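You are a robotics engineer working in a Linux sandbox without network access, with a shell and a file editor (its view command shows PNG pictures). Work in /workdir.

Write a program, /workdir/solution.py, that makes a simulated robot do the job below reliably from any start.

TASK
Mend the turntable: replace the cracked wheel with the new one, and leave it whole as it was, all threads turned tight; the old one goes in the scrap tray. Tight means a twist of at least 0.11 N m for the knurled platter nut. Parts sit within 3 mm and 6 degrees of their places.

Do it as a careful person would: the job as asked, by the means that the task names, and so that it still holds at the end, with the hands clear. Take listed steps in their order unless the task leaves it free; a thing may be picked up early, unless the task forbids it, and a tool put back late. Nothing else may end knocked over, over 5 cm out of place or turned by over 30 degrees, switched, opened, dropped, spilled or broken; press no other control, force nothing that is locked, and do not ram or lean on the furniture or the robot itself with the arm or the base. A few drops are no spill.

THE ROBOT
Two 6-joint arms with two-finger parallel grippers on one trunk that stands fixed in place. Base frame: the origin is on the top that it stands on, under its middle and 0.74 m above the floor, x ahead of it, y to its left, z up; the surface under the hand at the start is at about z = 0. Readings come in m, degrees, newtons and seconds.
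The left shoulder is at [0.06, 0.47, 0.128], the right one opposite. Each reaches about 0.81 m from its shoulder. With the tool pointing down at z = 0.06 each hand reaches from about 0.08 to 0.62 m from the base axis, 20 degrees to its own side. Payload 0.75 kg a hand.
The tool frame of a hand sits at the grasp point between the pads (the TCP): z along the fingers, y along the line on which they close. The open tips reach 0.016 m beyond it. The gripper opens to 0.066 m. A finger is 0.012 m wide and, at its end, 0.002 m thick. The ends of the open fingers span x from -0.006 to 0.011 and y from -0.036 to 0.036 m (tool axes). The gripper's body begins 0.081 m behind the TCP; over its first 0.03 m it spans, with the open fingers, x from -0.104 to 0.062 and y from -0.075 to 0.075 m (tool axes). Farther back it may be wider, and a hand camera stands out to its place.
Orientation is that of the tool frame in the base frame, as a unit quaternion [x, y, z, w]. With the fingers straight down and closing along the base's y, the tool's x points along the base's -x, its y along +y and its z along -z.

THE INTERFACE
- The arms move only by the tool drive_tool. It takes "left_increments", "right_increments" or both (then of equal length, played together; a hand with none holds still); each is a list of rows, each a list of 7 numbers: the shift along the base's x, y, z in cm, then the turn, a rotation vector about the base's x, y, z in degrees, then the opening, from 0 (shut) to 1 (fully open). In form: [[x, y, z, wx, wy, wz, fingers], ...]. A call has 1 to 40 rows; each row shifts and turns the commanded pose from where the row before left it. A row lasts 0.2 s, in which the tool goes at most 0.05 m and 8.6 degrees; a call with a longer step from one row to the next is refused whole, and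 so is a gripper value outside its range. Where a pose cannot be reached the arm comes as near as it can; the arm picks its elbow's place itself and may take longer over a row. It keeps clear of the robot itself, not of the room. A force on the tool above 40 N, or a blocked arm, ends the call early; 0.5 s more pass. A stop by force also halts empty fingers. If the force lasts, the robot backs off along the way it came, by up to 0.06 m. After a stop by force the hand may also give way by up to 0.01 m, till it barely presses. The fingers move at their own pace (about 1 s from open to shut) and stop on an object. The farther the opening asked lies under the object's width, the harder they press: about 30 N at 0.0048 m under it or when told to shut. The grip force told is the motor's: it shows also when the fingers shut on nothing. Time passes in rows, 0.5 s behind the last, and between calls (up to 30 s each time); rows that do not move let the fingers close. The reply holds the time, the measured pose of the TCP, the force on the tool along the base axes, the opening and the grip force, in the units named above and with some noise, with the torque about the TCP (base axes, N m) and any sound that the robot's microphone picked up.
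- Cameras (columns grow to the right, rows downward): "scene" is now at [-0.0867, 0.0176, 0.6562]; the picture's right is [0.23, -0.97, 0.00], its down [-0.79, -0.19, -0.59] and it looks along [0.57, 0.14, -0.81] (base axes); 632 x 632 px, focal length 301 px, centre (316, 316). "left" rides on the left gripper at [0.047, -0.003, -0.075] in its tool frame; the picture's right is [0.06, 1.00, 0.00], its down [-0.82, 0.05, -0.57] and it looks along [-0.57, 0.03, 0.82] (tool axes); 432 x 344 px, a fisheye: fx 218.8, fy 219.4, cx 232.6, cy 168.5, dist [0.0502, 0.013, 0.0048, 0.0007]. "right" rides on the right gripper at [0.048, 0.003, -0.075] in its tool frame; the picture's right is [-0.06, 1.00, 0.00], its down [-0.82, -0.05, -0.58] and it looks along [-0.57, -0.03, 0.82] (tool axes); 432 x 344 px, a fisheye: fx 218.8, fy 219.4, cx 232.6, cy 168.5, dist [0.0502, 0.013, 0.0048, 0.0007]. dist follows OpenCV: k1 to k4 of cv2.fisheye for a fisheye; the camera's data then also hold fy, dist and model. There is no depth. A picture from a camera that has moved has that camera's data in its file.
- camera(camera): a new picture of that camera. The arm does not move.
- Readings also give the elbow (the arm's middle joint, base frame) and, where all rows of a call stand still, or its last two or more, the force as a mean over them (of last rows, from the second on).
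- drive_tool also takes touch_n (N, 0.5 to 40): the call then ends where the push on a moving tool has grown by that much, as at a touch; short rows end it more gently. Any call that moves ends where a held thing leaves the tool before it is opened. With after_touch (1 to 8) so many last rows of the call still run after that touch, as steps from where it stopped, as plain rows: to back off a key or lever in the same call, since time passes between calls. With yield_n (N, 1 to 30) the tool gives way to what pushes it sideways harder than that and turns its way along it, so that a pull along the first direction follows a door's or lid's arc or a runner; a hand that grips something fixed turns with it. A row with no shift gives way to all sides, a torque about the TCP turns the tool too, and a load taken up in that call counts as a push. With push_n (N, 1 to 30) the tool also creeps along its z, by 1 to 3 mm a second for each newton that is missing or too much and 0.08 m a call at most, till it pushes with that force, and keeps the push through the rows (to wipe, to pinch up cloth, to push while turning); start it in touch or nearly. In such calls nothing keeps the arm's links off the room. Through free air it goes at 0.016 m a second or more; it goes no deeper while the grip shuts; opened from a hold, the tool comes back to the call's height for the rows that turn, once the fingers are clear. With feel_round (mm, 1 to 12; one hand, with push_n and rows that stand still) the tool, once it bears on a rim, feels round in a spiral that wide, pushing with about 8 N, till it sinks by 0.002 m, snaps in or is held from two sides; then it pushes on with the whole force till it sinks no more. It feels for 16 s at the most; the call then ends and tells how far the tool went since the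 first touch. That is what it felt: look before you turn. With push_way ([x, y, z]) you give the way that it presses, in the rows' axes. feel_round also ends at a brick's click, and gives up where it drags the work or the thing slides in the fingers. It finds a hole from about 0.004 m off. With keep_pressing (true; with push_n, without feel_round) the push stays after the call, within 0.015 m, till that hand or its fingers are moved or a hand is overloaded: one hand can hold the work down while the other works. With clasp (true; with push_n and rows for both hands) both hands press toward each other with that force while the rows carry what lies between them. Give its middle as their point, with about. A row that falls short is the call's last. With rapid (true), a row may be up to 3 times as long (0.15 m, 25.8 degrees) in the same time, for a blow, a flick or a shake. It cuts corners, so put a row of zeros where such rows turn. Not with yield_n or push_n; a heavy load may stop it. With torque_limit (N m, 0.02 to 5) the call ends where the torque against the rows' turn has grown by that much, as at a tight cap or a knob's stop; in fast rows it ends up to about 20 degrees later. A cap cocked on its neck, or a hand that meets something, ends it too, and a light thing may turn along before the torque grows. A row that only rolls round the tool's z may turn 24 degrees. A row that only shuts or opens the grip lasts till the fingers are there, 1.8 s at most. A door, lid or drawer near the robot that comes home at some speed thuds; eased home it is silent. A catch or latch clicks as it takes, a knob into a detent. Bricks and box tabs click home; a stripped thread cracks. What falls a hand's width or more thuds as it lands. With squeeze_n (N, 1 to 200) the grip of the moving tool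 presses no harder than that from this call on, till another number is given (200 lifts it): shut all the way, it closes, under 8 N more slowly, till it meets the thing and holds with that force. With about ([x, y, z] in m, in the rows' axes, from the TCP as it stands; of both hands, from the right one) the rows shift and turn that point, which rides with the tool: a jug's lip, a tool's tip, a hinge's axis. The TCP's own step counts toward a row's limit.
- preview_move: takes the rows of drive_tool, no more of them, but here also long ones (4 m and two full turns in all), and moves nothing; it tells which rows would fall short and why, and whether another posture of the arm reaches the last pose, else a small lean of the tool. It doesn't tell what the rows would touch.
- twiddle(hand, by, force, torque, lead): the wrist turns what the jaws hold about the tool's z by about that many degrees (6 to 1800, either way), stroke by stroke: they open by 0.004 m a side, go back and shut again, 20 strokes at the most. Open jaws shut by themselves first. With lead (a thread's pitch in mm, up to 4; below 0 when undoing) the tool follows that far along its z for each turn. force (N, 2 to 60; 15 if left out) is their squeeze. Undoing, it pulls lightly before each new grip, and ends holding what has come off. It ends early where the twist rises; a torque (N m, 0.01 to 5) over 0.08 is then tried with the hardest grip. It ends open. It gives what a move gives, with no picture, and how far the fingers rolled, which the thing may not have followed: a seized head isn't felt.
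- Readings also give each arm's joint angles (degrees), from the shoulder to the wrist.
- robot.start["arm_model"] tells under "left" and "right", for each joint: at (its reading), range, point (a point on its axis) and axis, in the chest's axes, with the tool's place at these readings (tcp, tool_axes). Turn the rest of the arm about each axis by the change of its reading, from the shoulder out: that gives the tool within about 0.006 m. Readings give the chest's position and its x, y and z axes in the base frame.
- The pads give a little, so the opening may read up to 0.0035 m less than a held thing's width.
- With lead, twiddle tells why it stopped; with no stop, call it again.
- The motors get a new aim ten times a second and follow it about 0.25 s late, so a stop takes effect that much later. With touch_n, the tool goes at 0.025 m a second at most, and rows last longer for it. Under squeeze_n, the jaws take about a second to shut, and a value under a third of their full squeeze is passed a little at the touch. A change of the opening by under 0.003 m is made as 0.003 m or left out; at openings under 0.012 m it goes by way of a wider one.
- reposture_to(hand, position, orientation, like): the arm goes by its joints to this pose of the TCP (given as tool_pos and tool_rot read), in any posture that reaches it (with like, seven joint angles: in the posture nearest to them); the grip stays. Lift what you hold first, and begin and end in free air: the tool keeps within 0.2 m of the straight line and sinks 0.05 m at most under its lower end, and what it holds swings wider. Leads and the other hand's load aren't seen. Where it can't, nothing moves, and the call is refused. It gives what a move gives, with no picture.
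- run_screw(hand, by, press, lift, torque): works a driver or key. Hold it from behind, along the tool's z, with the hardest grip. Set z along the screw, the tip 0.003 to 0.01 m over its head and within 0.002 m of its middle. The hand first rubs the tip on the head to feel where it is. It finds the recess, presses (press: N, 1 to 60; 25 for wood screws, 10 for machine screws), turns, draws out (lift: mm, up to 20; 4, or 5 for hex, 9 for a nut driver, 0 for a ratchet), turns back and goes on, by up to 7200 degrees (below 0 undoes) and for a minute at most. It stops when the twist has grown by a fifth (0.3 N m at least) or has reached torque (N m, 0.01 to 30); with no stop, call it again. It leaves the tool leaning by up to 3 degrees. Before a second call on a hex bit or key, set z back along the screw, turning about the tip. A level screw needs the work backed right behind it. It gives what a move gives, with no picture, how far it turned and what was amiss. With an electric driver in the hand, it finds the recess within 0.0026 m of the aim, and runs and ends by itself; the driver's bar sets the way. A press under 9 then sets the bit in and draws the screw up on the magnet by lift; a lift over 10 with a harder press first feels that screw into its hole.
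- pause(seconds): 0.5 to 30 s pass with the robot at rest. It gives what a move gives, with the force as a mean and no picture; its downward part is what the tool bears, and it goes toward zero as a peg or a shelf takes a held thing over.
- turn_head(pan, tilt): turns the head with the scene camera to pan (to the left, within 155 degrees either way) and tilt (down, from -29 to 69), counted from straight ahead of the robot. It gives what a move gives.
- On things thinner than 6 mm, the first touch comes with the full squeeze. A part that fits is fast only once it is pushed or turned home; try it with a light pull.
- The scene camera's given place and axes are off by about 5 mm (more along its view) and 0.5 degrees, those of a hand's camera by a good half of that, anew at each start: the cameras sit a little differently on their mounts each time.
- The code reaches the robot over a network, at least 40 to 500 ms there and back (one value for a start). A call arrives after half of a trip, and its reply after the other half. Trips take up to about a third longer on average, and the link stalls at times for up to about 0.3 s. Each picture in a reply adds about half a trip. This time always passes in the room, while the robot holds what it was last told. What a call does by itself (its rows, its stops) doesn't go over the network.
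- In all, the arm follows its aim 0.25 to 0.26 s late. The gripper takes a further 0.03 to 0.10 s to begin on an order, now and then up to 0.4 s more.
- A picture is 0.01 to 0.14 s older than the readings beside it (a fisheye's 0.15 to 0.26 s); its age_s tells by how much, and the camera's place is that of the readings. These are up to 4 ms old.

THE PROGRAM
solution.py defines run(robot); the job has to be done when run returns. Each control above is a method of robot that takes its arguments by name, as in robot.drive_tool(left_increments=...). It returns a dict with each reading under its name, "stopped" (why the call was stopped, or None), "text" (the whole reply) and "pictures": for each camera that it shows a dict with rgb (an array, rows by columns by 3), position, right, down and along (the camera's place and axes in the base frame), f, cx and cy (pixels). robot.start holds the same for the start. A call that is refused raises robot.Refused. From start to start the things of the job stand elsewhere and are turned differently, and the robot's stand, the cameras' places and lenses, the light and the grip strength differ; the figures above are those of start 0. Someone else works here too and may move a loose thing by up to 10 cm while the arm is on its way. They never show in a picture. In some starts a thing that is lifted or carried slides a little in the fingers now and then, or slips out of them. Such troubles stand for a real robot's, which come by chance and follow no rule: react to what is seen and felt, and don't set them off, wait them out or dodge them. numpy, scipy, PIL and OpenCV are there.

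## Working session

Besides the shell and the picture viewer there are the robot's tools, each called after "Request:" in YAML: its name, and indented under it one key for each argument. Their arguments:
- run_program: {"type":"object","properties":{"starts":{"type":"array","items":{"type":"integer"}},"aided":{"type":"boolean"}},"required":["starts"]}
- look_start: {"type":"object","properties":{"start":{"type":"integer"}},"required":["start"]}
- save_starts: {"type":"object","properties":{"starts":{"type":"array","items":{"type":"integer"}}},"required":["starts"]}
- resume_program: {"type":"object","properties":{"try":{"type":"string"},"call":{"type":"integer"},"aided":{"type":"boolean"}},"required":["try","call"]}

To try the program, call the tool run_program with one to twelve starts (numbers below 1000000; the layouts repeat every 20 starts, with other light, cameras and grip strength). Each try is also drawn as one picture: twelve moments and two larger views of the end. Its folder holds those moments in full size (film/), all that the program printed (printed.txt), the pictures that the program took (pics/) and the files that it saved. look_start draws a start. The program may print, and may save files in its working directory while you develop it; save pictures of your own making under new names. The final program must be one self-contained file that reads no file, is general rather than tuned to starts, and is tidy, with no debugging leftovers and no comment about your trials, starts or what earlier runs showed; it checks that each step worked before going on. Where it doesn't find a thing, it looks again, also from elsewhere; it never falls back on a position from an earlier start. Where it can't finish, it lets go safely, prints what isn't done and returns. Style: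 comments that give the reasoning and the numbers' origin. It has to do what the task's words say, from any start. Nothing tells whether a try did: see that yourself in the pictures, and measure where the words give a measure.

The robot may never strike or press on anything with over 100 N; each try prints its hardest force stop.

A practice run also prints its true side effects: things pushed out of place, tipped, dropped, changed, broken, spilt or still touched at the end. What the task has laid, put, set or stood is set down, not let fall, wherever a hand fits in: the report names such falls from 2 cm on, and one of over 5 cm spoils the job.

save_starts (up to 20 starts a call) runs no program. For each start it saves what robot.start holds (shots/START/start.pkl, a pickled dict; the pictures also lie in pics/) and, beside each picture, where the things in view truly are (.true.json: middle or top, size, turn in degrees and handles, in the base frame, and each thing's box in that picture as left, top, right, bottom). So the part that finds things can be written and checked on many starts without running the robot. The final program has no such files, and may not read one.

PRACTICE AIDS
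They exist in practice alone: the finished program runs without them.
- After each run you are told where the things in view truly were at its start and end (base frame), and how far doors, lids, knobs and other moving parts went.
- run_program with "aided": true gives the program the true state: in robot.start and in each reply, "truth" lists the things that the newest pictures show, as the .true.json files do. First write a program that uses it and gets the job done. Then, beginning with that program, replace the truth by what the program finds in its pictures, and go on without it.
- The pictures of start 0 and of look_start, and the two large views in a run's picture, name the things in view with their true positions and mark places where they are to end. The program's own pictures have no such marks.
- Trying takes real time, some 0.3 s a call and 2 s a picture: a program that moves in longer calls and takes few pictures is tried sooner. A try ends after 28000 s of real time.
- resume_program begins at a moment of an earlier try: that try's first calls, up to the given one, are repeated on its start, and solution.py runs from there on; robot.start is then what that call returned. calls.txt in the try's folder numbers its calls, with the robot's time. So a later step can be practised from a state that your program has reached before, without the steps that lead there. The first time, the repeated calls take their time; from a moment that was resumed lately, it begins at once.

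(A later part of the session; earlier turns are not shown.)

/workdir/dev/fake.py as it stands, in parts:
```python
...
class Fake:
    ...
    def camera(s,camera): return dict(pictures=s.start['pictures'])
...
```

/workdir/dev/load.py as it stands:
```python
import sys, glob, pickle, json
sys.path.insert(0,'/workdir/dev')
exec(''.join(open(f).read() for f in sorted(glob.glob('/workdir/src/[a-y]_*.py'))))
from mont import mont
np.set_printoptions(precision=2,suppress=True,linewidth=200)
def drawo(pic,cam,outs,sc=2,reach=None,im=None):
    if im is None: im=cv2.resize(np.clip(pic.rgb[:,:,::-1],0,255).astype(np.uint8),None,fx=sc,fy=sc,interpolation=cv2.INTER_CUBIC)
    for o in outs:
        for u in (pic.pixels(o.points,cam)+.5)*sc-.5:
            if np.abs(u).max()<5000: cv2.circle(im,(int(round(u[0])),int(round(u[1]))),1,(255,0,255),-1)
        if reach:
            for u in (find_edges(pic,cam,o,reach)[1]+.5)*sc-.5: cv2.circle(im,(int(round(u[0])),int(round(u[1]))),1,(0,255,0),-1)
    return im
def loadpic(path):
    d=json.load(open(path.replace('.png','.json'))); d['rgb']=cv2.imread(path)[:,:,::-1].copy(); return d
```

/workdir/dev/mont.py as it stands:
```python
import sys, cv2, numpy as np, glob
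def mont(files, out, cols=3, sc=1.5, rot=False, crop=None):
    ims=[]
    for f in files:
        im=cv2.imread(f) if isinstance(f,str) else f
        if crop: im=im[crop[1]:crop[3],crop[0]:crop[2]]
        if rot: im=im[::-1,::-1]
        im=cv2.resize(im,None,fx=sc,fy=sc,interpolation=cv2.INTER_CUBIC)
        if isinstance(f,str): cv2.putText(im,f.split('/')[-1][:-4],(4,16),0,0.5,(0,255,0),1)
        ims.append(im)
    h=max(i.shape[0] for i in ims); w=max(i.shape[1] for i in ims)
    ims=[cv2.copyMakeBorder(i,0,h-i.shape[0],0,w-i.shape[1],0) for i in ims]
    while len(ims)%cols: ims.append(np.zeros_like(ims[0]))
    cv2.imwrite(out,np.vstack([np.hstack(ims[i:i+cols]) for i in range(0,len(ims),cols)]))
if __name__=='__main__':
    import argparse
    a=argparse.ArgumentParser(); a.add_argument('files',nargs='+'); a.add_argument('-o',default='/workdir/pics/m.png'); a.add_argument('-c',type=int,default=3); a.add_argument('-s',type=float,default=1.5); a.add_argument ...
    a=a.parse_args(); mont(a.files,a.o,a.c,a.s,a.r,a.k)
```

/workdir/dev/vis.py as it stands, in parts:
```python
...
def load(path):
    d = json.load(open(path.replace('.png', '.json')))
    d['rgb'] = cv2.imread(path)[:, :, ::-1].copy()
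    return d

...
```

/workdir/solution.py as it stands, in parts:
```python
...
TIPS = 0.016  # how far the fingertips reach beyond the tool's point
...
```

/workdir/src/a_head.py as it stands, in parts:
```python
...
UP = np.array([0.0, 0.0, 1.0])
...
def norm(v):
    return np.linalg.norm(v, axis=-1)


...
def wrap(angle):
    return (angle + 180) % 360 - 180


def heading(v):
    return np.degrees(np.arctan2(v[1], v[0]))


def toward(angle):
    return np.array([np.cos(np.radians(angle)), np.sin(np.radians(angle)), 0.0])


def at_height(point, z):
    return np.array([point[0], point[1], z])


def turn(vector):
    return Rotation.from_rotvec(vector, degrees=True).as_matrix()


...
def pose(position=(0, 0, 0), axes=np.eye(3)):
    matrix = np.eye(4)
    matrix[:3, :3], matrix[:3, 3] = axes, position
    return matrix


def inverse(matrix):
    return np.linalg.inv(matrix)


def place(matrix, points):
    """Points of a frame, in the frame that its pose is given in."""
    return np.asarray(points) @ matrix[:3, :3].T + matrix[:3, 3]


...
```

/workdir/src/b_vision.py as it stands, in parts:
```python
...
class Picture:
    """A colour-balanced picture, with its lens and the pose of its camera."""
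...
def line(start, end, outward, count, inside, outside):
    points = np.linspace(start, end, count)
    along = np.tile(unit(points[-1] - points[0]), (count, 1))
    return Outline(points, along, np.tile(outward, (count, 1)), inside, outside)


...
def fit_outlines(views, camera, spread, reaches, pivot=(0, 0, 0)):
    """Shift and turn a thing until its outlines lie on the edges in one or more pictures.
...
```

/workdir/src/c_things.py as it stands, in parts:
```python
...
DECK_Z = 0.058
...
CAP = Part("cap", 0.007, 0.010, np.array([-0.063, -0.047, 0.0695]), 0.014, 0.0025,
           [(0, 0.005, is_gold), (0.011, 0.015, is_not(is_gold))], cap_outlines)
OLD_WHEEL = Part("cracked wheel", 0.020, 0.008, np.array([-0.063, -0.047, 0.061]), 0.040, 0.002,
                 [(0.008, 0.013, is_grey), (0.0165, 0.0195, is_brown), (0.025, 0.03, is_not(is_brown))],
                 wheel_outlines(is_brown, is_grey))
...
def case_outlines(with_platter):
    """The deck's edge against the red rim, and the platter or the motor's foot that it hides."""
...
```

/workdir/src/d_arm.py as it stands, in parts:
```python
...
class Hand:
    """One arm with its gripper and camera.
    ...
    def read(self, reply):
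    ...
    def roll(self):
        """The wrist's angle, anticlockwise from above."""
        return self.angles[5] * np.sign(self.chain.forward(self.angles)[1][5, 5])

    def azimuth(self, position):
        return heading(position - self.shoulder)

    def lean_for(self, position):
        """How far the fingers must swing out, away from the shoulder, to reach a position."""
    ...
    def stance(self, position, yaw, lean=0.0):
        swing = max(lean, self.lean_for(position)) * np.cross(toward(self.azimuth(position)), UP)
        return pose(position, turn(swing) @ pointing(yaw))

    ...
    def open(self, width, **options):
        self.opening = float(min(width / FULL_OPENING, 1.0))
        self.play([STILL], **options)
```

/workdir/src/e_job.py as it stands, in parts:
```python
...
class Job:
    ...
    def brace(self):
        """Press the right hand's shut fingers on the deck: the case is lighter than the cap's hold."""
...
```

View /workdir/pics/m.png

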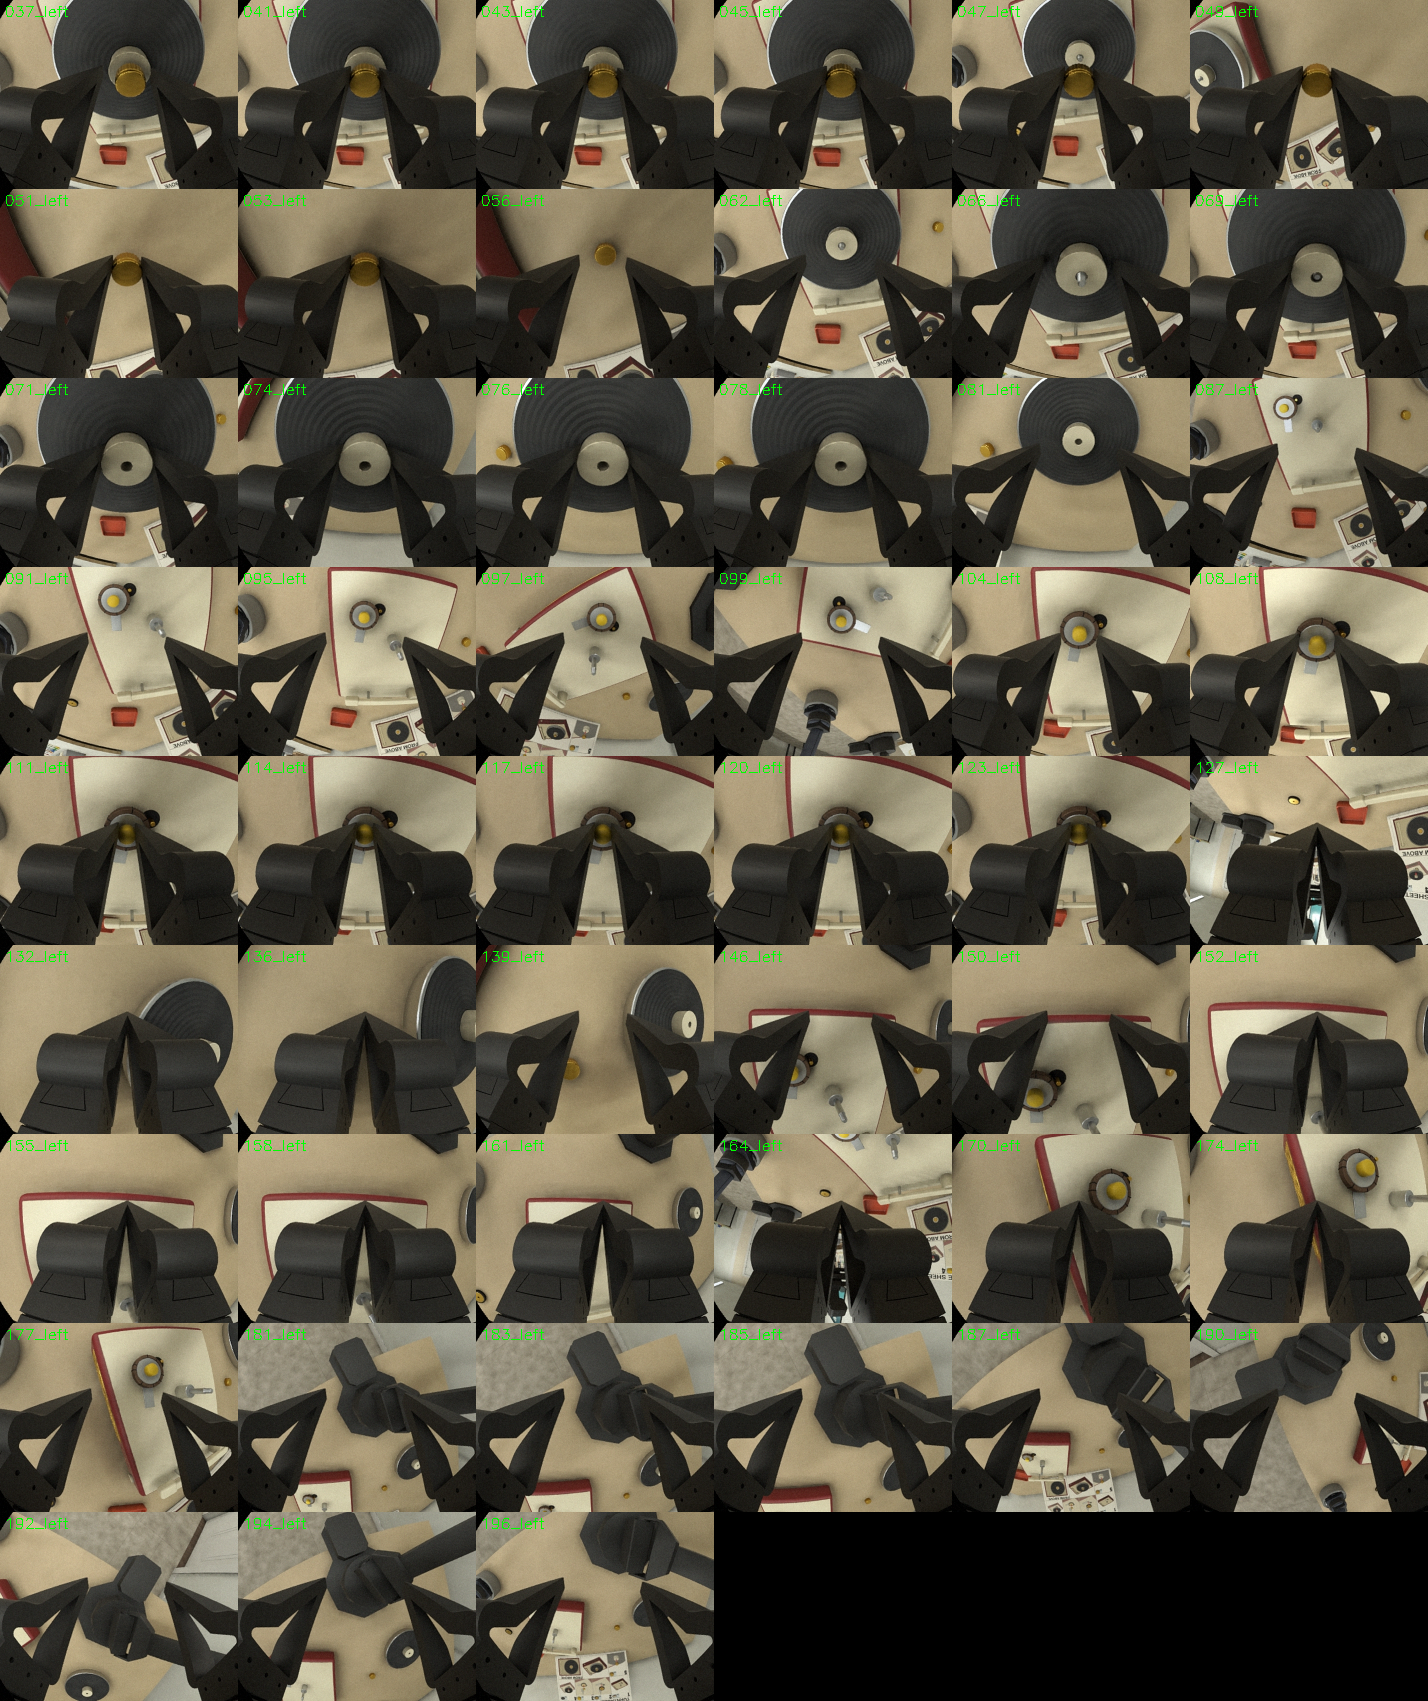

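```bash
cd /workdir && cat dev/ba2.py | head -70; python3 dev/mont.py runs/005_start0/pics/{095,097,104,108,111,170}_left.png -c 3 -s 2.2 -k 130 0 340 200
```

```text
exec(open('/workdir/dev/load.py').read())
from scipy.optimize import least_squares
F=pickle.load(open('dev/fing.pkl','rb')); S=F['S']/1000
def finger_outlines(w):
    out=[]
    for s in (1,-1):
        f=lambda p:(p+[0,w/2,0])*[1,s,1]
        out+=[line(f(S[0]),f(S[1]),np.array([0,-s,0.]),30,is_dark,is_not(is_dark)),line(f(S[2]),f(S[3]),UP,5,is_dark,is_not(is_dark)),line(f(S[4]),f(S[5]),np.array([1.,0,0]),20,is_dark,is_not(is_dark))]
    return out
def cover(pic,mount,w):
    for s in(1,-1):
        P=np.array([[-30,8,-60],[-22,6,-43],[-1,0,16],[10,0,16],[10,2,16],[17.3,19,-23],[26,24,-28],[28,60,-40],[0,90,-70]])/1000
        P=(P+[0,w/2,0])*[1,s,1]; P=np.concatenate([np.linspace(a,b,6) for a,b in zip(P,np.roll(P,-1,0))])
        u=np.round(pic.pixels(P,mount)).astype(np.int32); cv2.fillPoly(pic.clear,[u],0); cv2.polylines(pic.clear,[u],True,0,3)
M=dict(a=.122,b=.092,zd=.058,px=-.026,py=0,rm=.0815,zm=.086,rh=.019,zh=.105,rn=.0118,zn=.119,zb=.106,zf=.086)
def outs(M,eye):
    a,b,z=M['a'],M['b'],M['zd']; o=[]
    for s in(1,-1):
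        o+=[line([-.11,s*b,z],[.11,s*b,z],np.array([0,s,0.]),45,is_pale,is_red),line([s*a,-.08,z],[s*a,.08,z],np.array([s,0,0.]),33,is_pale,is_red)]
    c=lambda z:np.array([M['px'],M['py'],z])
    return o+[rim(c(M['zm']),M['rm'],is_mat,is_pale),rim(c(M['zh']),M['rh'],is_pale,is_mat,eye,M['zf']),rim(c(M['zn']),M['rn'],is_gold,is_not(is_gold),eye,M['zb'])]
V=[]
for f in sorted(glob.glob('runs/00[67]_*/log.pkl')):
    D=pickle.load(open(f,'rb')); L=D['log']; st=int(f.split('start')[1].split('/')[0]); h='left'
    T=D.get('T') or {t['name']:t for t in json.load(open(f'shots/{st%20}/pics/000_scene.true.json'))['things']}
    case=pose(at_height(T['turntable case']['centre'],0),turn(T['turntable case']['yaw']*UP))
    E=[e for e in L if e['pic'] is not None and e['side']==h]
    Ef=[e for e in E if e['tag']=='fing']; g=colour_gains(Picture(Ef[0]['pic']))
    c0=pose(F['NOM'][h][1],F['NOM'][h][0])
    mount=fit_outlines([(Picture(e['pic'],g),lambda eye,w=e['r'][h+'_grip_width']:finger_outlines(w)) for e in (Ef if len(Ef)>1 else E)],c0,[.003]*3+[.3]*3,(25,14,8,4,2,2),c0[:3,3]).camera
    for e in E:
        if e['tag']=='fing': continue
        p=Picture(e['pic'],g); cover(p,mount,e['r'][h+'_grip_width'])
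        tool=pose(e['r'][h+'_tool_pos'],Rotation.from_quat(e['r'][h+'_tool_rot']).as_matrix())
        cam=inverse(case)@tool@mount
        fit=fit_outlines([(p,lambda eye:outs(M,eye))],cam,[.01]*3+[3]*3,(32,20,12,7,4,2),cam[:3,3])
        V.append(dict(st=st,p=p,cam=fit.camera,fit=fit,tool=tool,mount=mount,case=case,q=e['r']['left_joint angles'],tag=e['tag'],rep=inverse(tool)@p.camera))
print([(v['fit'].points,round(v['fit'].share,2)) for v in V])
FREE=['b','zd','px','py','rm','zm','rh','zn','rn','zb','zf']
for it in range(8):
    A=np.zeros((len(FREE),)*2); B=np.zeros(len(FREE))
    for v in V:
        p=v['p']; cam=v['cam']=fit_outlines([(p,lambda eye:outs(M,eye))],v['cam'],[.01]*3+[3]*3,(2,2),v['cam'][:3,3]).camera
        O=outs(M,cam[:3,3]); ed=[find_edges(p,cam,o,2) for o in O]
        idx=[[int(np.argmin(norm(o.points-q))) for q in e[0]] for o,e in zip(O,ed)]
        def res(z):
            m=dict(M); m.update({k:M[k]+d for k,d in zip(FREE,z)}); c=pose(z[-6:-3],turn(z[-3:]*300))@cam
            return np.concatenate([np.sum((p.pixels(o.points[i],c)-e[1])*e[2],1) for o,i,e in zip(outs(m,cam[:3,3]),idx,ed)])
        n=len(FREE)+6; r=res(np.zeros(n)); J=np.stack([(res(d)-r)/1e-7 for d in np.eye(n)*1e-7],-1); J[abs(J)>1e5]=0
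        w=1/(1+(r/.4)**2); H=J.T@(J*w[:,None]); gg=J.T@(r*w); k=len(FREE); K=H[:k,k:]@np.linalg.inv(H[k:,k:])
        A+=H[:k,:k]-K@H[k:,:k]; B+=gg[:k]-K@gg[k:]
    d=-np.linalg.solve(A,B)
    for k,x in zip(FREE,d): M[k]+=x
    print({k:round(float(x)*1000,2) for k,x in M.items()})
pickle.dump([{k:x for k,x in v.items() if k not in('p','fit')} for v in V],open('dev/ba2.pkl','wb'))
ims=[]
for i in(1,12,64,76):
    im=drawo(V[i]['p'],V[i]['cam'],outs(M,V[i]['cam'][:3,3]),reach=2); im[cv2.resize(V[i]['p'].clear,None,fx=2,fy=2)<.5,0]=120; ims.append(im)
mont(ims,'pics/m.png',2,1)
```

View /workdir/pics/m.png

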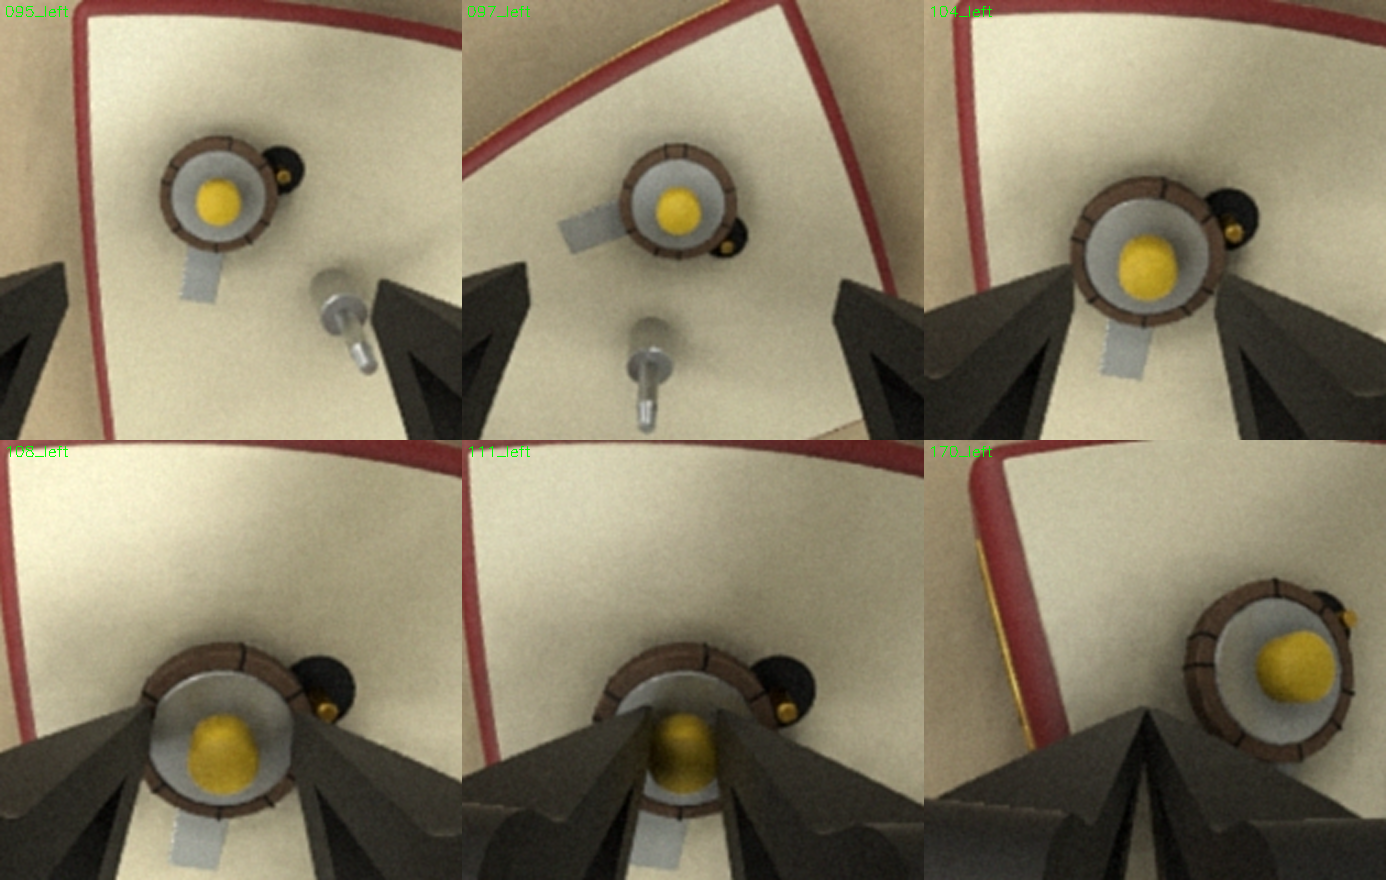

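```bash
cd /workdir && ls runs/008_start0/film runs/008_start0/pics | tr '\n' ' '; python3 -c "
import cv2,glob
fs=sorted(glob.glob('runs/008_start0/film/*'))
print([cv2.imread(f).shape for f in fs[-3:]])
"; python3 dev/mont.py $(ls runs/008_start0/film/* | tail -4) -c 2 -s 1.0
```

```text
runs/008_start0/film: 00_0s.png 01_12s.png 02_30s.png 03_42s.png 04_62s.png 05_83s.png 06_102s.png 07_123s.png 08_153s.png 09_172s.png 10_210s.png 11_229s.png  runs/008_start0/pics: 000_left.json 000_left.png 000_right.json 000_right.png 000_scene.json 000_scene.png 005_scene.json 005_scene.png 007_left.json 007_left.png 010_left.json 010_left.png 012_left.json 012_left.png 014_right.json 014_right.png 017_right.json 017_right.png 019_right.json 019_right.png 023_left.json 023_left.png 028_left.json 028_left.png 030_left.json 030_left.png 034_left.json 034_left.png 110_left.json 110_left.png 114_left.json 114_left.png 118_left.json 118_left.png 124_left.json 124_left.png 149_right.json 149_right.png 150_left.json 150_left.png 151_scene.json 151_scene.png [(400, 640, 3), (400, 640, 3), (400, 640, 3)]
```

View /workdir/pics/m.png

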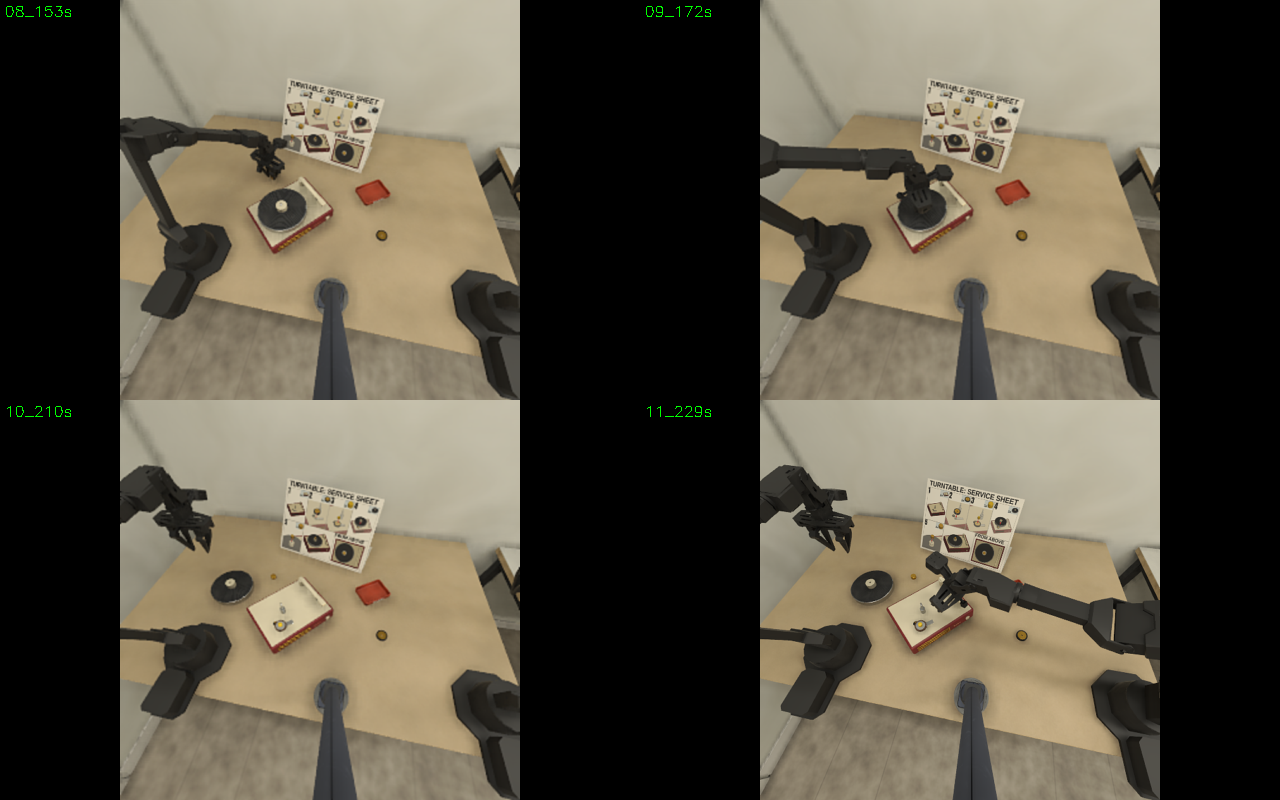

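```bash
cd /workdir && cat > dev/brace.py <<'EOF'
exec(open('/workdir/dev/load.py').read())
from scipy.spatial import cKDTree
def box(x0,x1,y0,y1,z0,z1,st=6):
    a=[np.linspace(p,q,int(abs(q-p)/st)+2) for p,q in((x0,x1),(y0,y1),(z0,z1))]
    P=np.stack(np.meshgrid(*a,indexing='ij'),-1).reshape(-1,3)
    return P[np.any([(P[:,i]==a[i][0])|(P[:,i]==a[i][-1]) for i in range(3)],0)]
def handpts(w):
    P=[box(-30,30,-75,75,-111,-81),box(35,62,-16,16,-95,-68),box(-104,-50,-25,25,-135,-85),box(-35,35,-35,35,-200,-111)]
    for z,x0,x1,y in((16,-3,8,2),(3,-8,10,8),(-10,-12,13,13),(-23,-17,15,19),(-37,-22,20,30),(-50,-26,24,40),(-65,-26,24,42)):
        P.append(box(x0,x1,-y-w/2,y+w/2,z,z))
    return np.concatenate(P)/1000
HL,HR=handpts(30),handpts(0)
class R: pass
L=[]
for i in range(20):
    r=R(); r.start=pickle.load(open(f'shots/{i}/start.pkl','rb')); T={t['name']:t for t in json.load(open(f'shots/{i}/pics/000_scene.true.json'))['things']}
    L.append((Hand(r,'left'),Hand(r,'right'),pose(at_height(T['turntable case']['centre'],0),turn(T['turntable case']['yaw']*UP))))
def ev(l,dist,lo,hi,lean0,roll,ymode):
    left,right,case=l; cap=place(case,CAP.seat); cy=heading(case[:3,0])
    u=wrap(heading(right.shoulder-cap)-cy); a=np.clip(u,lo,hi)
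    tip=place(case,at_height(CAP.seat,DECK_Z)+dist*toward(a)); az=right.azimuth(tip); lean=max(lean0,right.lean_for(tip+.015*UP)+1)
    S=right.stance(tip,az+roll,lean); S[:3,3]=tip-S[:3,:3]@[0.003,0,TIPS]; PR=place(S,HR)
    yaw={'a':cy+a+180,'u':cy+u+180,'y':cy+90}[ymode]
    PL=np.concatenate([place(left.stance(cap+(0.0185+h)*UP,yaw),HL) for h in(0,.02,.04)])
    hh=cKDTree(PL).query(PR)[0].min()
    q=place(inverse(case),PR); ta=norm(np.maximum(abs(q-[.101,0,.058])-[.009,.085,.038],0)).min()
    p=place(inverse(case),tip); res=(30*p[:2]-25*CAP.seat[:2])/32.5
    return u,lean,hh*1000,ta*1000,res[0]*1000,res[1]*1000
for args in[(.11,-15,40,35,0,'a'),(.11,-15,40,35,0,'u'),(.11,-10,45,30,0,'u'),(.11,-10,45,25,90,'u'),(.11,-10,45,25,-90,'u'),(.11,-10,45,30,-90,'u'),(.11,-10,45,30,90,'u'),(.115,35,35,30,0,'u'),(.11,10,45,35,0,'u'),(.105,0,45,35,0,'u')]:
    X=np.array([ev(l,*args) for l in L]); print(args,'hands',np.sort(X[:,2])[:4],'tone',np.sort(X[:,3])[:4],'res',X[:,4:].max(0))
print(X[np.argsort(X[:,0])].T)
EOF
python3 dev/brace.py
```

```text
(0.11, -15, 40, 35, 0, 'a') hands [ 9.62  9.74 10.36 10.52] tone [0. 0. 0. 0.] res [91.75 58.04]
(0.11, -15, 40, 35, 0, 'u') hands [ 9.09  9.33  9.41 10.1 ] tone [0. 0. 0. 0.] res [91.75 58.04]
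(0.11, -10, 45, 30, 0, 'u') hands [0.95 1.8  1.93 2.77] tone [0. 0. 0. 0.] res [91.75 64.57]
(0.11, -10, 45, 25, 90, 'u') hands [ 7.3   7.45  7.84 12.25] tone [0. 0. 0. 0.] res [91.75 64.57]
(0.11, -10, 45, 25, -90, 'u') hands [10.76 10.8  12.73 13.3 ] tone [0. 0. 0. 0.] res [91.75 64.57]
(0.11, -10, 45, 30, -90, 'u') hands [19.41 19.5  19.53 20.41] tone [0. 0. 0. 0.] res [91.75 64.57]
(0.11, -10, 45, 30, 90, 'u') hands [16.28 17.73 17.89 19.3 ] tone [0. 0. 0. 0.] res [91.75 64.57]
(0.115, 35, 35, 30, 0, 'u') hands [0.97 1.28 1.76 3.26] tone [0. 0. 0. 0.] res [77.26 53.66]
(0.11, 10, 45, 35, 0, 'u') hands [2.86 3.09 9.17 9.26] tone [0. 0. 0. 0.] res [90.3  64.57]
(0.105, 0, 45, 35, 0, 'u') hands [2.57 2.58 4.55 7.14] tone [0. 0. 0. 0.] res [87.23 61.3 ]
[[-57.25 -56.77 -38.65 -35.98 -35.87 -35.35 -30.15 -27.79 -26.87 -25.24 -21.63 -17.82 -14.05 -13.78  -3.11   2.44  18.04  22.69  30.96  45.52]
 [ 35.    35.    35.    35.    35.    35.    35.    35.25  35.    40.25  35.    35.    35.    35.    35.    35.    41.    48.    35.    35.  ]
 [  2.58   2.57  17.49  18.71  18.66  19.35  14.22  10.12   8.95  15.83   4.55   7.14   9.38   9.25  13.16  13.47  28.62  46.54  13.47  13.36]
 [  4.02   3.87   0.     0.     0.     0.     0.     0.     0.     0.     0.     0.     0.     0.     3.77   4.02   0.     0.     0.     1.8 ]
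 [ 87.23  87.23  87.23  87.23  87.23  87.23  87.23  87.23  87.23  87.23  87.23  87.23  87.23  87.23  87.23  87.14  82.46  79.73  73.42  58.84]
 [ -7.23  -7.23  -7.23  -7.23  -7.23  -7.23  -7.23  -7.23  -7.23  -7.23  -7.23  -7.23  -7.23  -7.23  -7.23  -3.1   22.79  30.16  42.63  61.3 ]]
```

```bash
cd /workdir && cat > dev/t1.py <<'EOF'
exec(open('/workdir/dev/load.py').read())
ims=[]
def bx(x0,x1,y0,y1,z): 
    c=np.array([[x0,y0,z],[x1,y0,z],[x1,y1,z],[x0,y1,z]])/1000
    return [line(a,b,UP,25,is_any,is_any) for a,b in zip(c,np.roll(c,-1,0))]
case=pose([.256,.192,0],turn(-43*UP))
for f in ['005_start0/pics/087_left','005_start0/pics/091_left','005_start0/pics/097_left','005_start0/pics/127_left','008_start0/pics/149_right','005_start0/pics/165_right']:
    d=loadpic(f'runs/{f}.png'); im=cv2.resize(d['rgb'][:,:,::-1],None,fx=2,fy=2,interpolation=cv2.INTER_CUBIC); ims.append(np.clip(im*1.1,0,255).astype(np.uint8))
d=loadpic('runs/008_start0/pics/151_scene.png'); 
d2=loadpic('runs/005_start0/pics/092_scene.png')
ims=[ims[1][200:600,200:700],ims[2][150:550,100:600],ims[3][0:400,364:864],ims[4][0:400,0:500],cv2.resize(d['rgb'][260:360,270:395,::-1],None,fx=4,fy=4,interpolation=cv2.INTER_CUBIC),cv2.resize(cv2.imread('start0/pics/000_scene.png')[280:380,260:385],None,fx=4,fy=4,interpolation=cv2.INTER_CUBIC)]
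mont([np.ascontiguousarray(i) for i in ims],'pics/m.png',3,1)
EOF
python3 dev/t1.py
```

```text
Traceback (most recent call last):
  File "/workdir/dev/t1.py", line 8, in <module>
    d=loadpic(f'runs/{f}.png'); im=cv2.resize(d['rgb'][:,:,::-1],None,fx=2,fy=2,interpolation=cv2.INTER_CUBIC); ims.append(np.clip(im*1.1,0,255).astype(np.uint8))
  File "<string>", line 15, in loadpic
FileNotFoundError: [Errno 2] No such file or directory: 'runs/005_start0/pics/087_left.json'
```

View /workdir/pics/m.png

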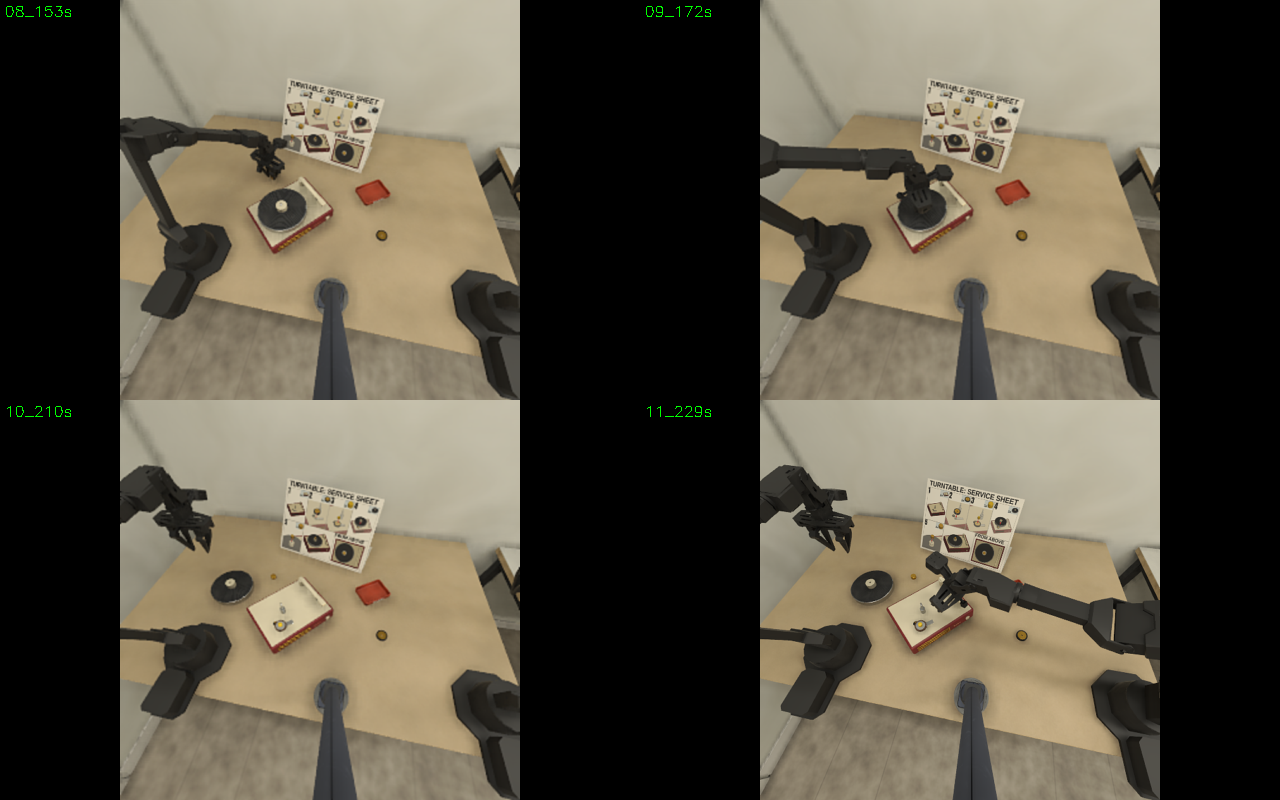

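```bash
cd /workdir && ls runs/004_start0/pics | grep png | tr '\n' ' '; sed -i "s#005_start0/pics/087#004_start0/pics/087#; s#005_start0/pics/091#004_start0/pics/091#; /d2=loadpic/d" dev/t1.py && python3 dev/t1.py
```

```text
037_left.png 041_left.png 043_left.png 045_left.png 047_left.png 049_left.png 051_left.png 053_left.png 056_left.png 062_left.png 066_left.png 069_left.png 071_left.png 072_scene.png 074_left.png 076_left.png 078_left.png 081_left.png 087_left.png 091_left.png 092_scene.png 
```

View /workdir/pics/m.png

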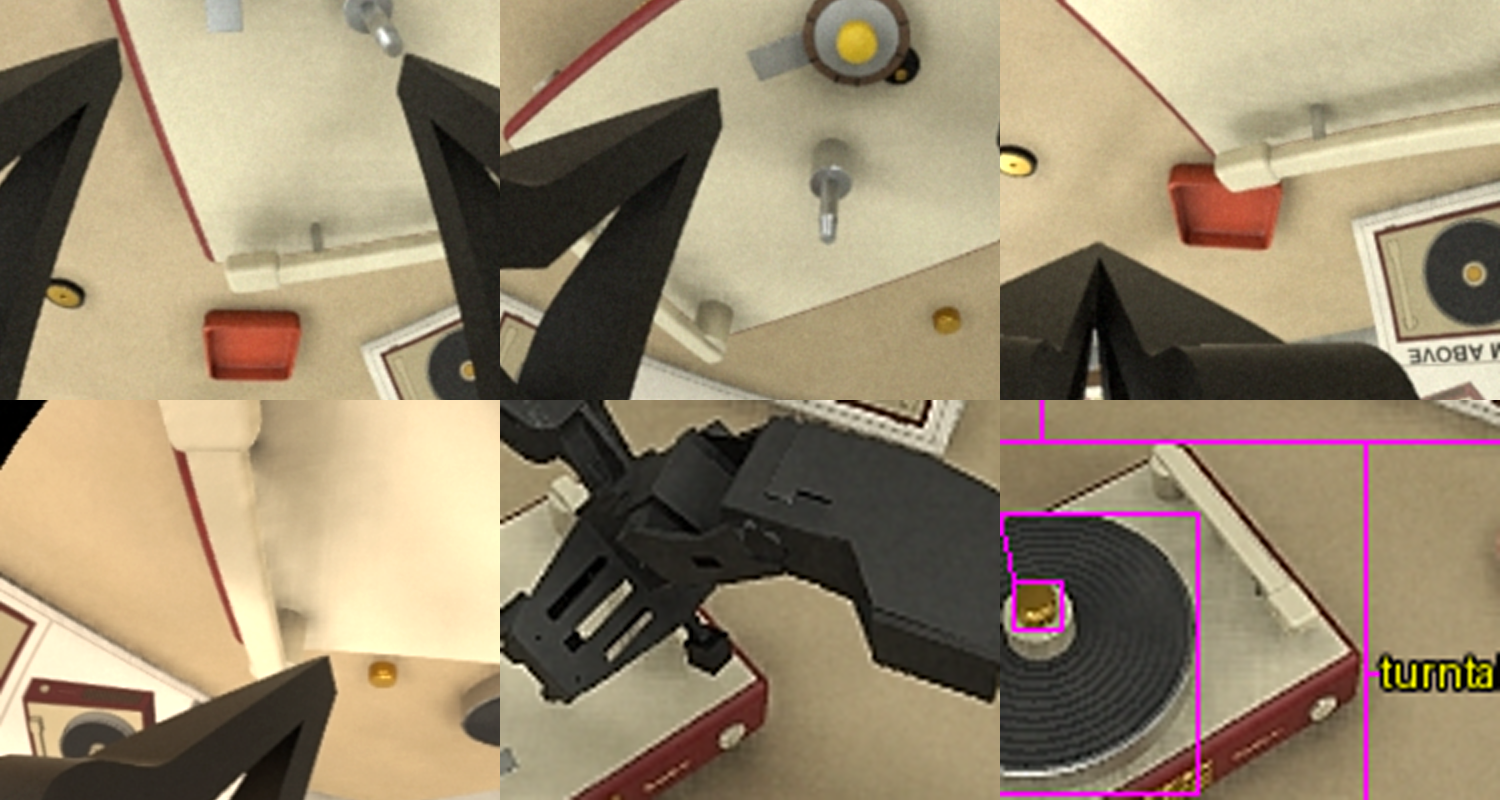

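```bash
cd /workdir && cat > dev/t1.py <<'EOF'
exec(open('/workdir/dev/load.py').read())
LK=pickle.load(open('runs/008_start0/looks.pkl','rb')); g={v['side']:v['gains'] for v in LK.values()}
def bx(x0,x1,y0,y1,z): 
    c=np.array([[x0,y0,z],[x1,y0,z],[x1,y1,z],[x0,y1,z]])/1000
    return [line(a,b,UP,25,is_any,is_any) for a,b in zip(c,np.roll(c,-1,0))]
ims=[]
for f,case,crop in [('004_start0/pics/091_left',pose([.256,.192,0],turn(-43*UP)),(330,500,380,680)),('004_start0/pics/087_left',pose([.256,.192,0],turn(-43*UP)),(330,500,320,620)),('005_start0/pics/097_left',pose([.256,.192,0],turn(-43*UP)),(330,530,120,420)),('008_start0/pics/149_right',pose([.256,.192,0],turn(-43*UP)),(0,300,100,400))]:
    p=Picture(loadpic(f'runs/{f}.png'),g[f.split('_')[-1]]); cam=inverse(case)@p.camera
    wh=lambda eye:case_outlines(False)(eye)[:4]+[o._replace(points=o.points+OLD_WHEEL.seat) for o in OLD_WHEEL.outlines(eye-OLD_WHEEL.seat)]
    fit=fit_outlines([(p,wh)],cam,(0.01,)*3+(3,)*3,(32,20,12,7,4,2),cam[:3,3]); print(fit.points,fit.camera[:3,3]*1000)
    a=[float(v) for v in sys.argv[1:]]
    im=drawo(p,fit.camera,wh(fit.camera[:3,3])+bx(*a[:5])+bx(*a[5:]),sc=5)
    ims.append(np.ascontiguousarray(im[int(crop[0]*2.5):int(crop[1]*2.5),int(crop[2]*2.5):int(crop[3]*2.5)]))
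ims=[cv2.copyMakeBorder(i,0,750-i.shape[0],0,0,0) if k>1 else cv2.copyMakeBorder(i,0,750-i.shape[0],0,0,0) for k,i in enumerate(ims)]
mont(ims,'pics/m.png',2,.85)
EOF
python3 dev/t1.py 97 107 -40 82 90 94 110 -62 -40 90
```

```text
167 [-80.32 -29.4  222.72]
126 [-70.92   3.94 272.16]
181 [-85.35 -92.97 226.78]
104 [  60.33 -112.79  180.25]
```

View /workdir/pics/m.png

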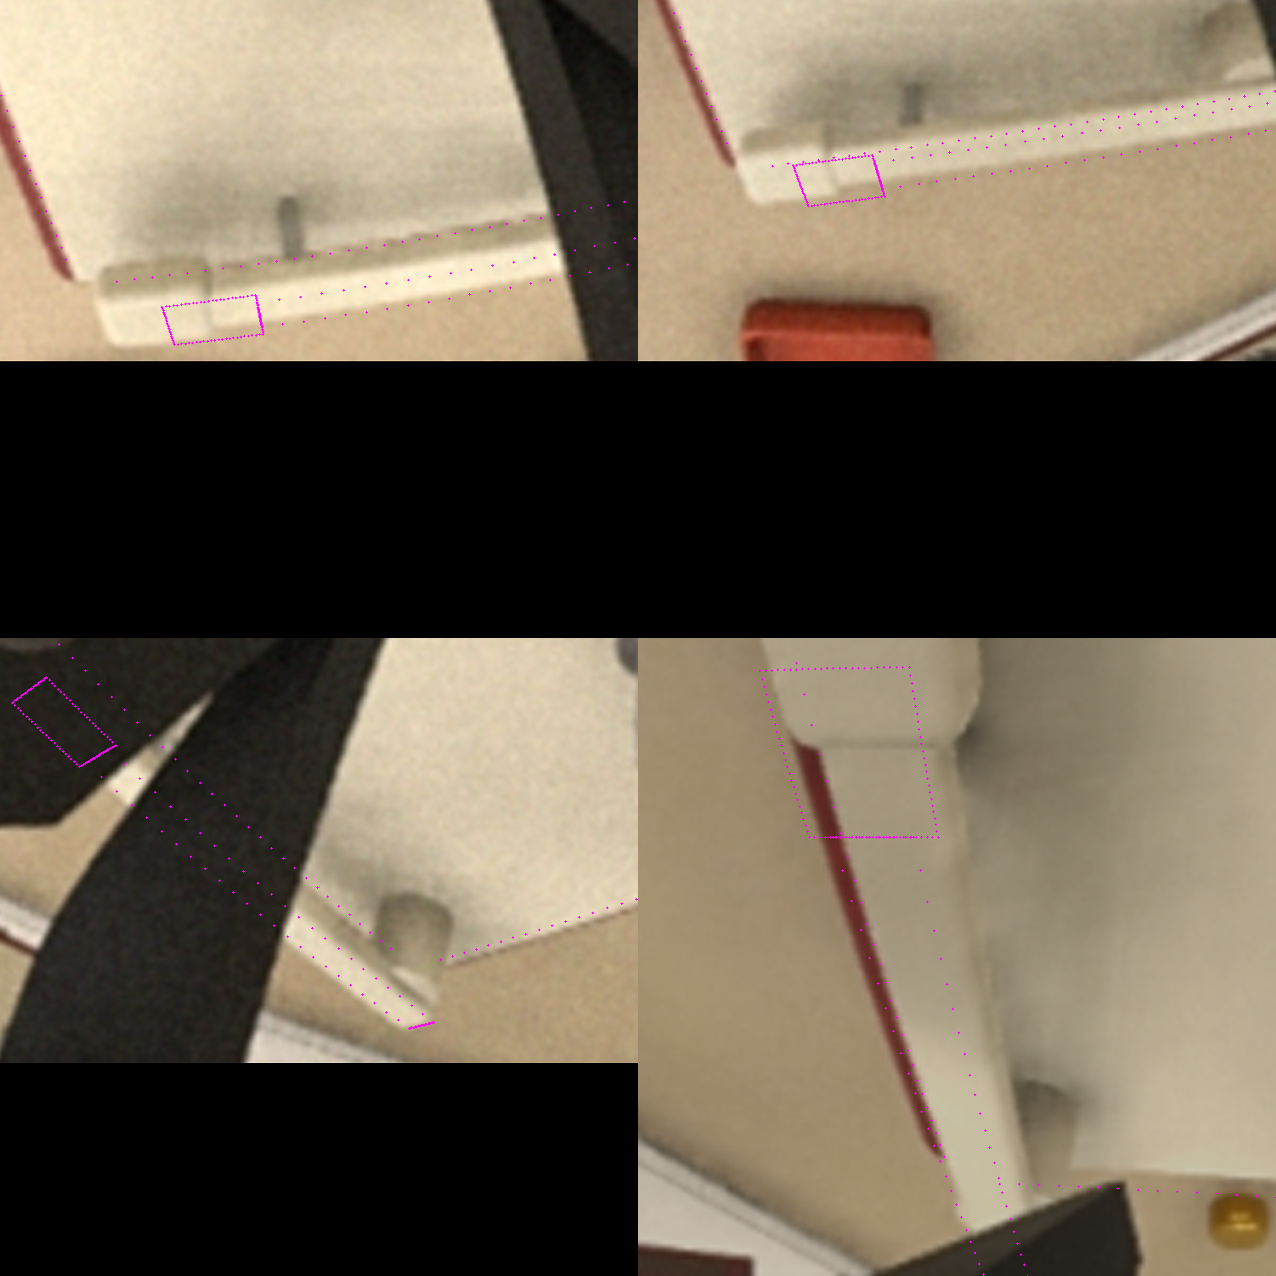

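```bash
cd /workdir && python3 - <<'EOF'
s=open('dev/brace.py').read()
s=s[:s.index('def ev(')]+'''
def setup(l,ymode):
    left,right,case=l; cap=place(case,CAP.seat); cy=heading(case[:3,0]); u=wrap(heading(right.shoulder-cap)-cy)
    yaw={'u':cy+u+180,'y':cy+90,'x':cy+180}[ymode]
    return u,cKDTree(np.concatenate([place(left.stance(cap+(0.0185+h)*UP,yaw),HL) for h in(0,.015,.03)]))
def ev(l,tree,p,lean0,roll):
    left,right,case=l
    tip=place(case,[p[0],p[1],DECK_Z]); az=right.azimuth(tip); lean=max(lean0,right.lean_for(tip+.015*UP)+1)
    S=right.stance(tip,az+roll,lean); S[:3,3]=tip-S[:3,:3]@[0.003,0,TIPS]; PR=place(S,HR)
    hh=tree.query(PR,distance_upper_bound=.05)[0].min()
    q=place(inverse(case),PR); ta=norm(np.maximum(abs(q-[.099,.0035,.058])-[.009,.081,.032],0)).min()
    sp=norm(np.maximum(abs(q-[-.026,0,.058])-[.006,.006,.056],0)).min()
    return lean,min(hh,.05)*1000,min(ta,sp)*1000
if __name__=='__main__':
  for ym in 'uxy':
    S=[setup(l,ym) for l in L]; o=np.argsort([s[0] for s in S])
    for roll in (0,90,-90):
      for lean in (25,35):
        best=[]
        for i in o[[0,3,9,10,14,16,17,19]]:
            c=[(min((e:=ev(L[i],S[i][1],(x/1000,y/1000),lean,roll))[1]/2,e[2]),x,y) for x in range(20,61,10) for y in range(-75,46,20)]
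            b=max(c); best.append(f'{S[i][0]:.0f}:{b[0]:.0f}@{b[1]},{b[2]}')
        print(ym,roll,lean,' '.join(best))
'''
open('dev/brace.py','w').write(s)
EOF
time python3 dev/brace.py
```

```text
u 0 25 -57:4@50,-15 -36:7@50,25 -25:5@30,-75 -22:6@50,-35 -3:9@50,25 18:7@30,45 23:2@30,45 46:9@40,45
u 0 35 -57:11@50,-75 -36:4@30,-55 -25:5@30,-75 -22:3@30,-15 -3:10@30,25 18:7@30,45 23:2@30,45 46:10@20,45
u 90 25 -57:14@60,-75 -36:8@50,-75 -25:8@20,-75 -22:5@30,-75 -3:9@20,25 18:0@60,45 23:0@60,45 46:12@20,45
u 90 35 -57:17@50,-75 -36:14@40,-75 -25:8@20,-75 -22:4@30,-75 -3:0@60,45 18:0@60,45 23:0@60,45 46:2@20,-35
u -90 25 -57:12@50,-75 -36:5@30,25 -25:0@30,-75 -22:5@30,-75 -3:9@20,25 18:0@60,45 23:0@60,45 46:15@20,45
u -90 35 -57:15@40,-75 -36:11@30,-75 -25:0@30,-75 -22:0@60,45 -3:0@60,45 18:0@60,45 23:0@60,45 46:6@20,25
x 0 25 -57:8@60,-75 -36:7@50,-15 -25:5@30,-75 -22:6@50,-15 -3:9@50,25 18:7@30,45 23:2@30,45 46:9@40,45
x 0 35 -57:9@60,-75 -36:4@50,-75 -25:5@30,-75 -22:2@30,-75 -3:10@30,25 18:7@30,45 23:2@30,45 46:10@20,45
x 90 25 -57:9@60,-75 -36:10@50,-75 -25:8@20,-75 -22:4@30,-75 -3:10@20,25 18:0@60,45 23:0@60,45 46:11@20,45
x 90 35 -57:15@60,-75 -36:14@40,-75 -25:8@20,-75 -22:4@30,-75 -3:0@60,45 18:0@60,45 23:0@60,45 46:2@20,-35
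x -90 25 -57:8@60,-75 -36:6@40,-75 -25:0@30,-75 -22:4@30,-75 -3:10@20,25 18:0@60,45 23:0@60,45 46:11@20,45
x -90 35 -57:15@50,-75 -36:11@30,-75 -25:0@30,-75 -22:0@60,45 -3:0@60,45 18:0@60,45 23:0@60,45 46:6@20,25
y 0 25 -57:2@60,-75 -36:1@50,-15 -25:1@50,-75 -22:4@50,5 -3:10@40,25 18:7@30,45 23:2@30,45 46:7@50,45
y 0 35 -57:7@60,-75 -36:2@50,45 -25:2@50,-75 -22:2@50,25 -3:10@30,25 18:7@30,45 23:2@30,45 46:10@20,45
y 90 25 -57:4@60,-75 -36:4@60,-75 -25:8@20,-75 -22:4@50,-75 -3:7@30,45 18:0@60,45 23:0@60,45 46:10@20,45
y 90 35 -57:8@60,-75 -36:11@50,-75 -25:8@20,-75 -22:4@30,-75 -3:0@60,45 18:0@60,45 23:0@60,45 46:1@20,5
y -90 25 -57:6@60,-75 -36:3@40,5 -25:0@30,-75 -22:1@40,-75 -3:11@20,45 18:0@60,45 23:0@60,45 46:11@30,45
y -90 35 -57:8@60,-75 -36:6@40,-75 -25:0@30,-75 -22:0@60,45 -3:0@60,45 18:0@60,45 23:0@60,45 46:6@20,25
real	0m19.391s
user	0m19.212s
sys	0m0.194s
```

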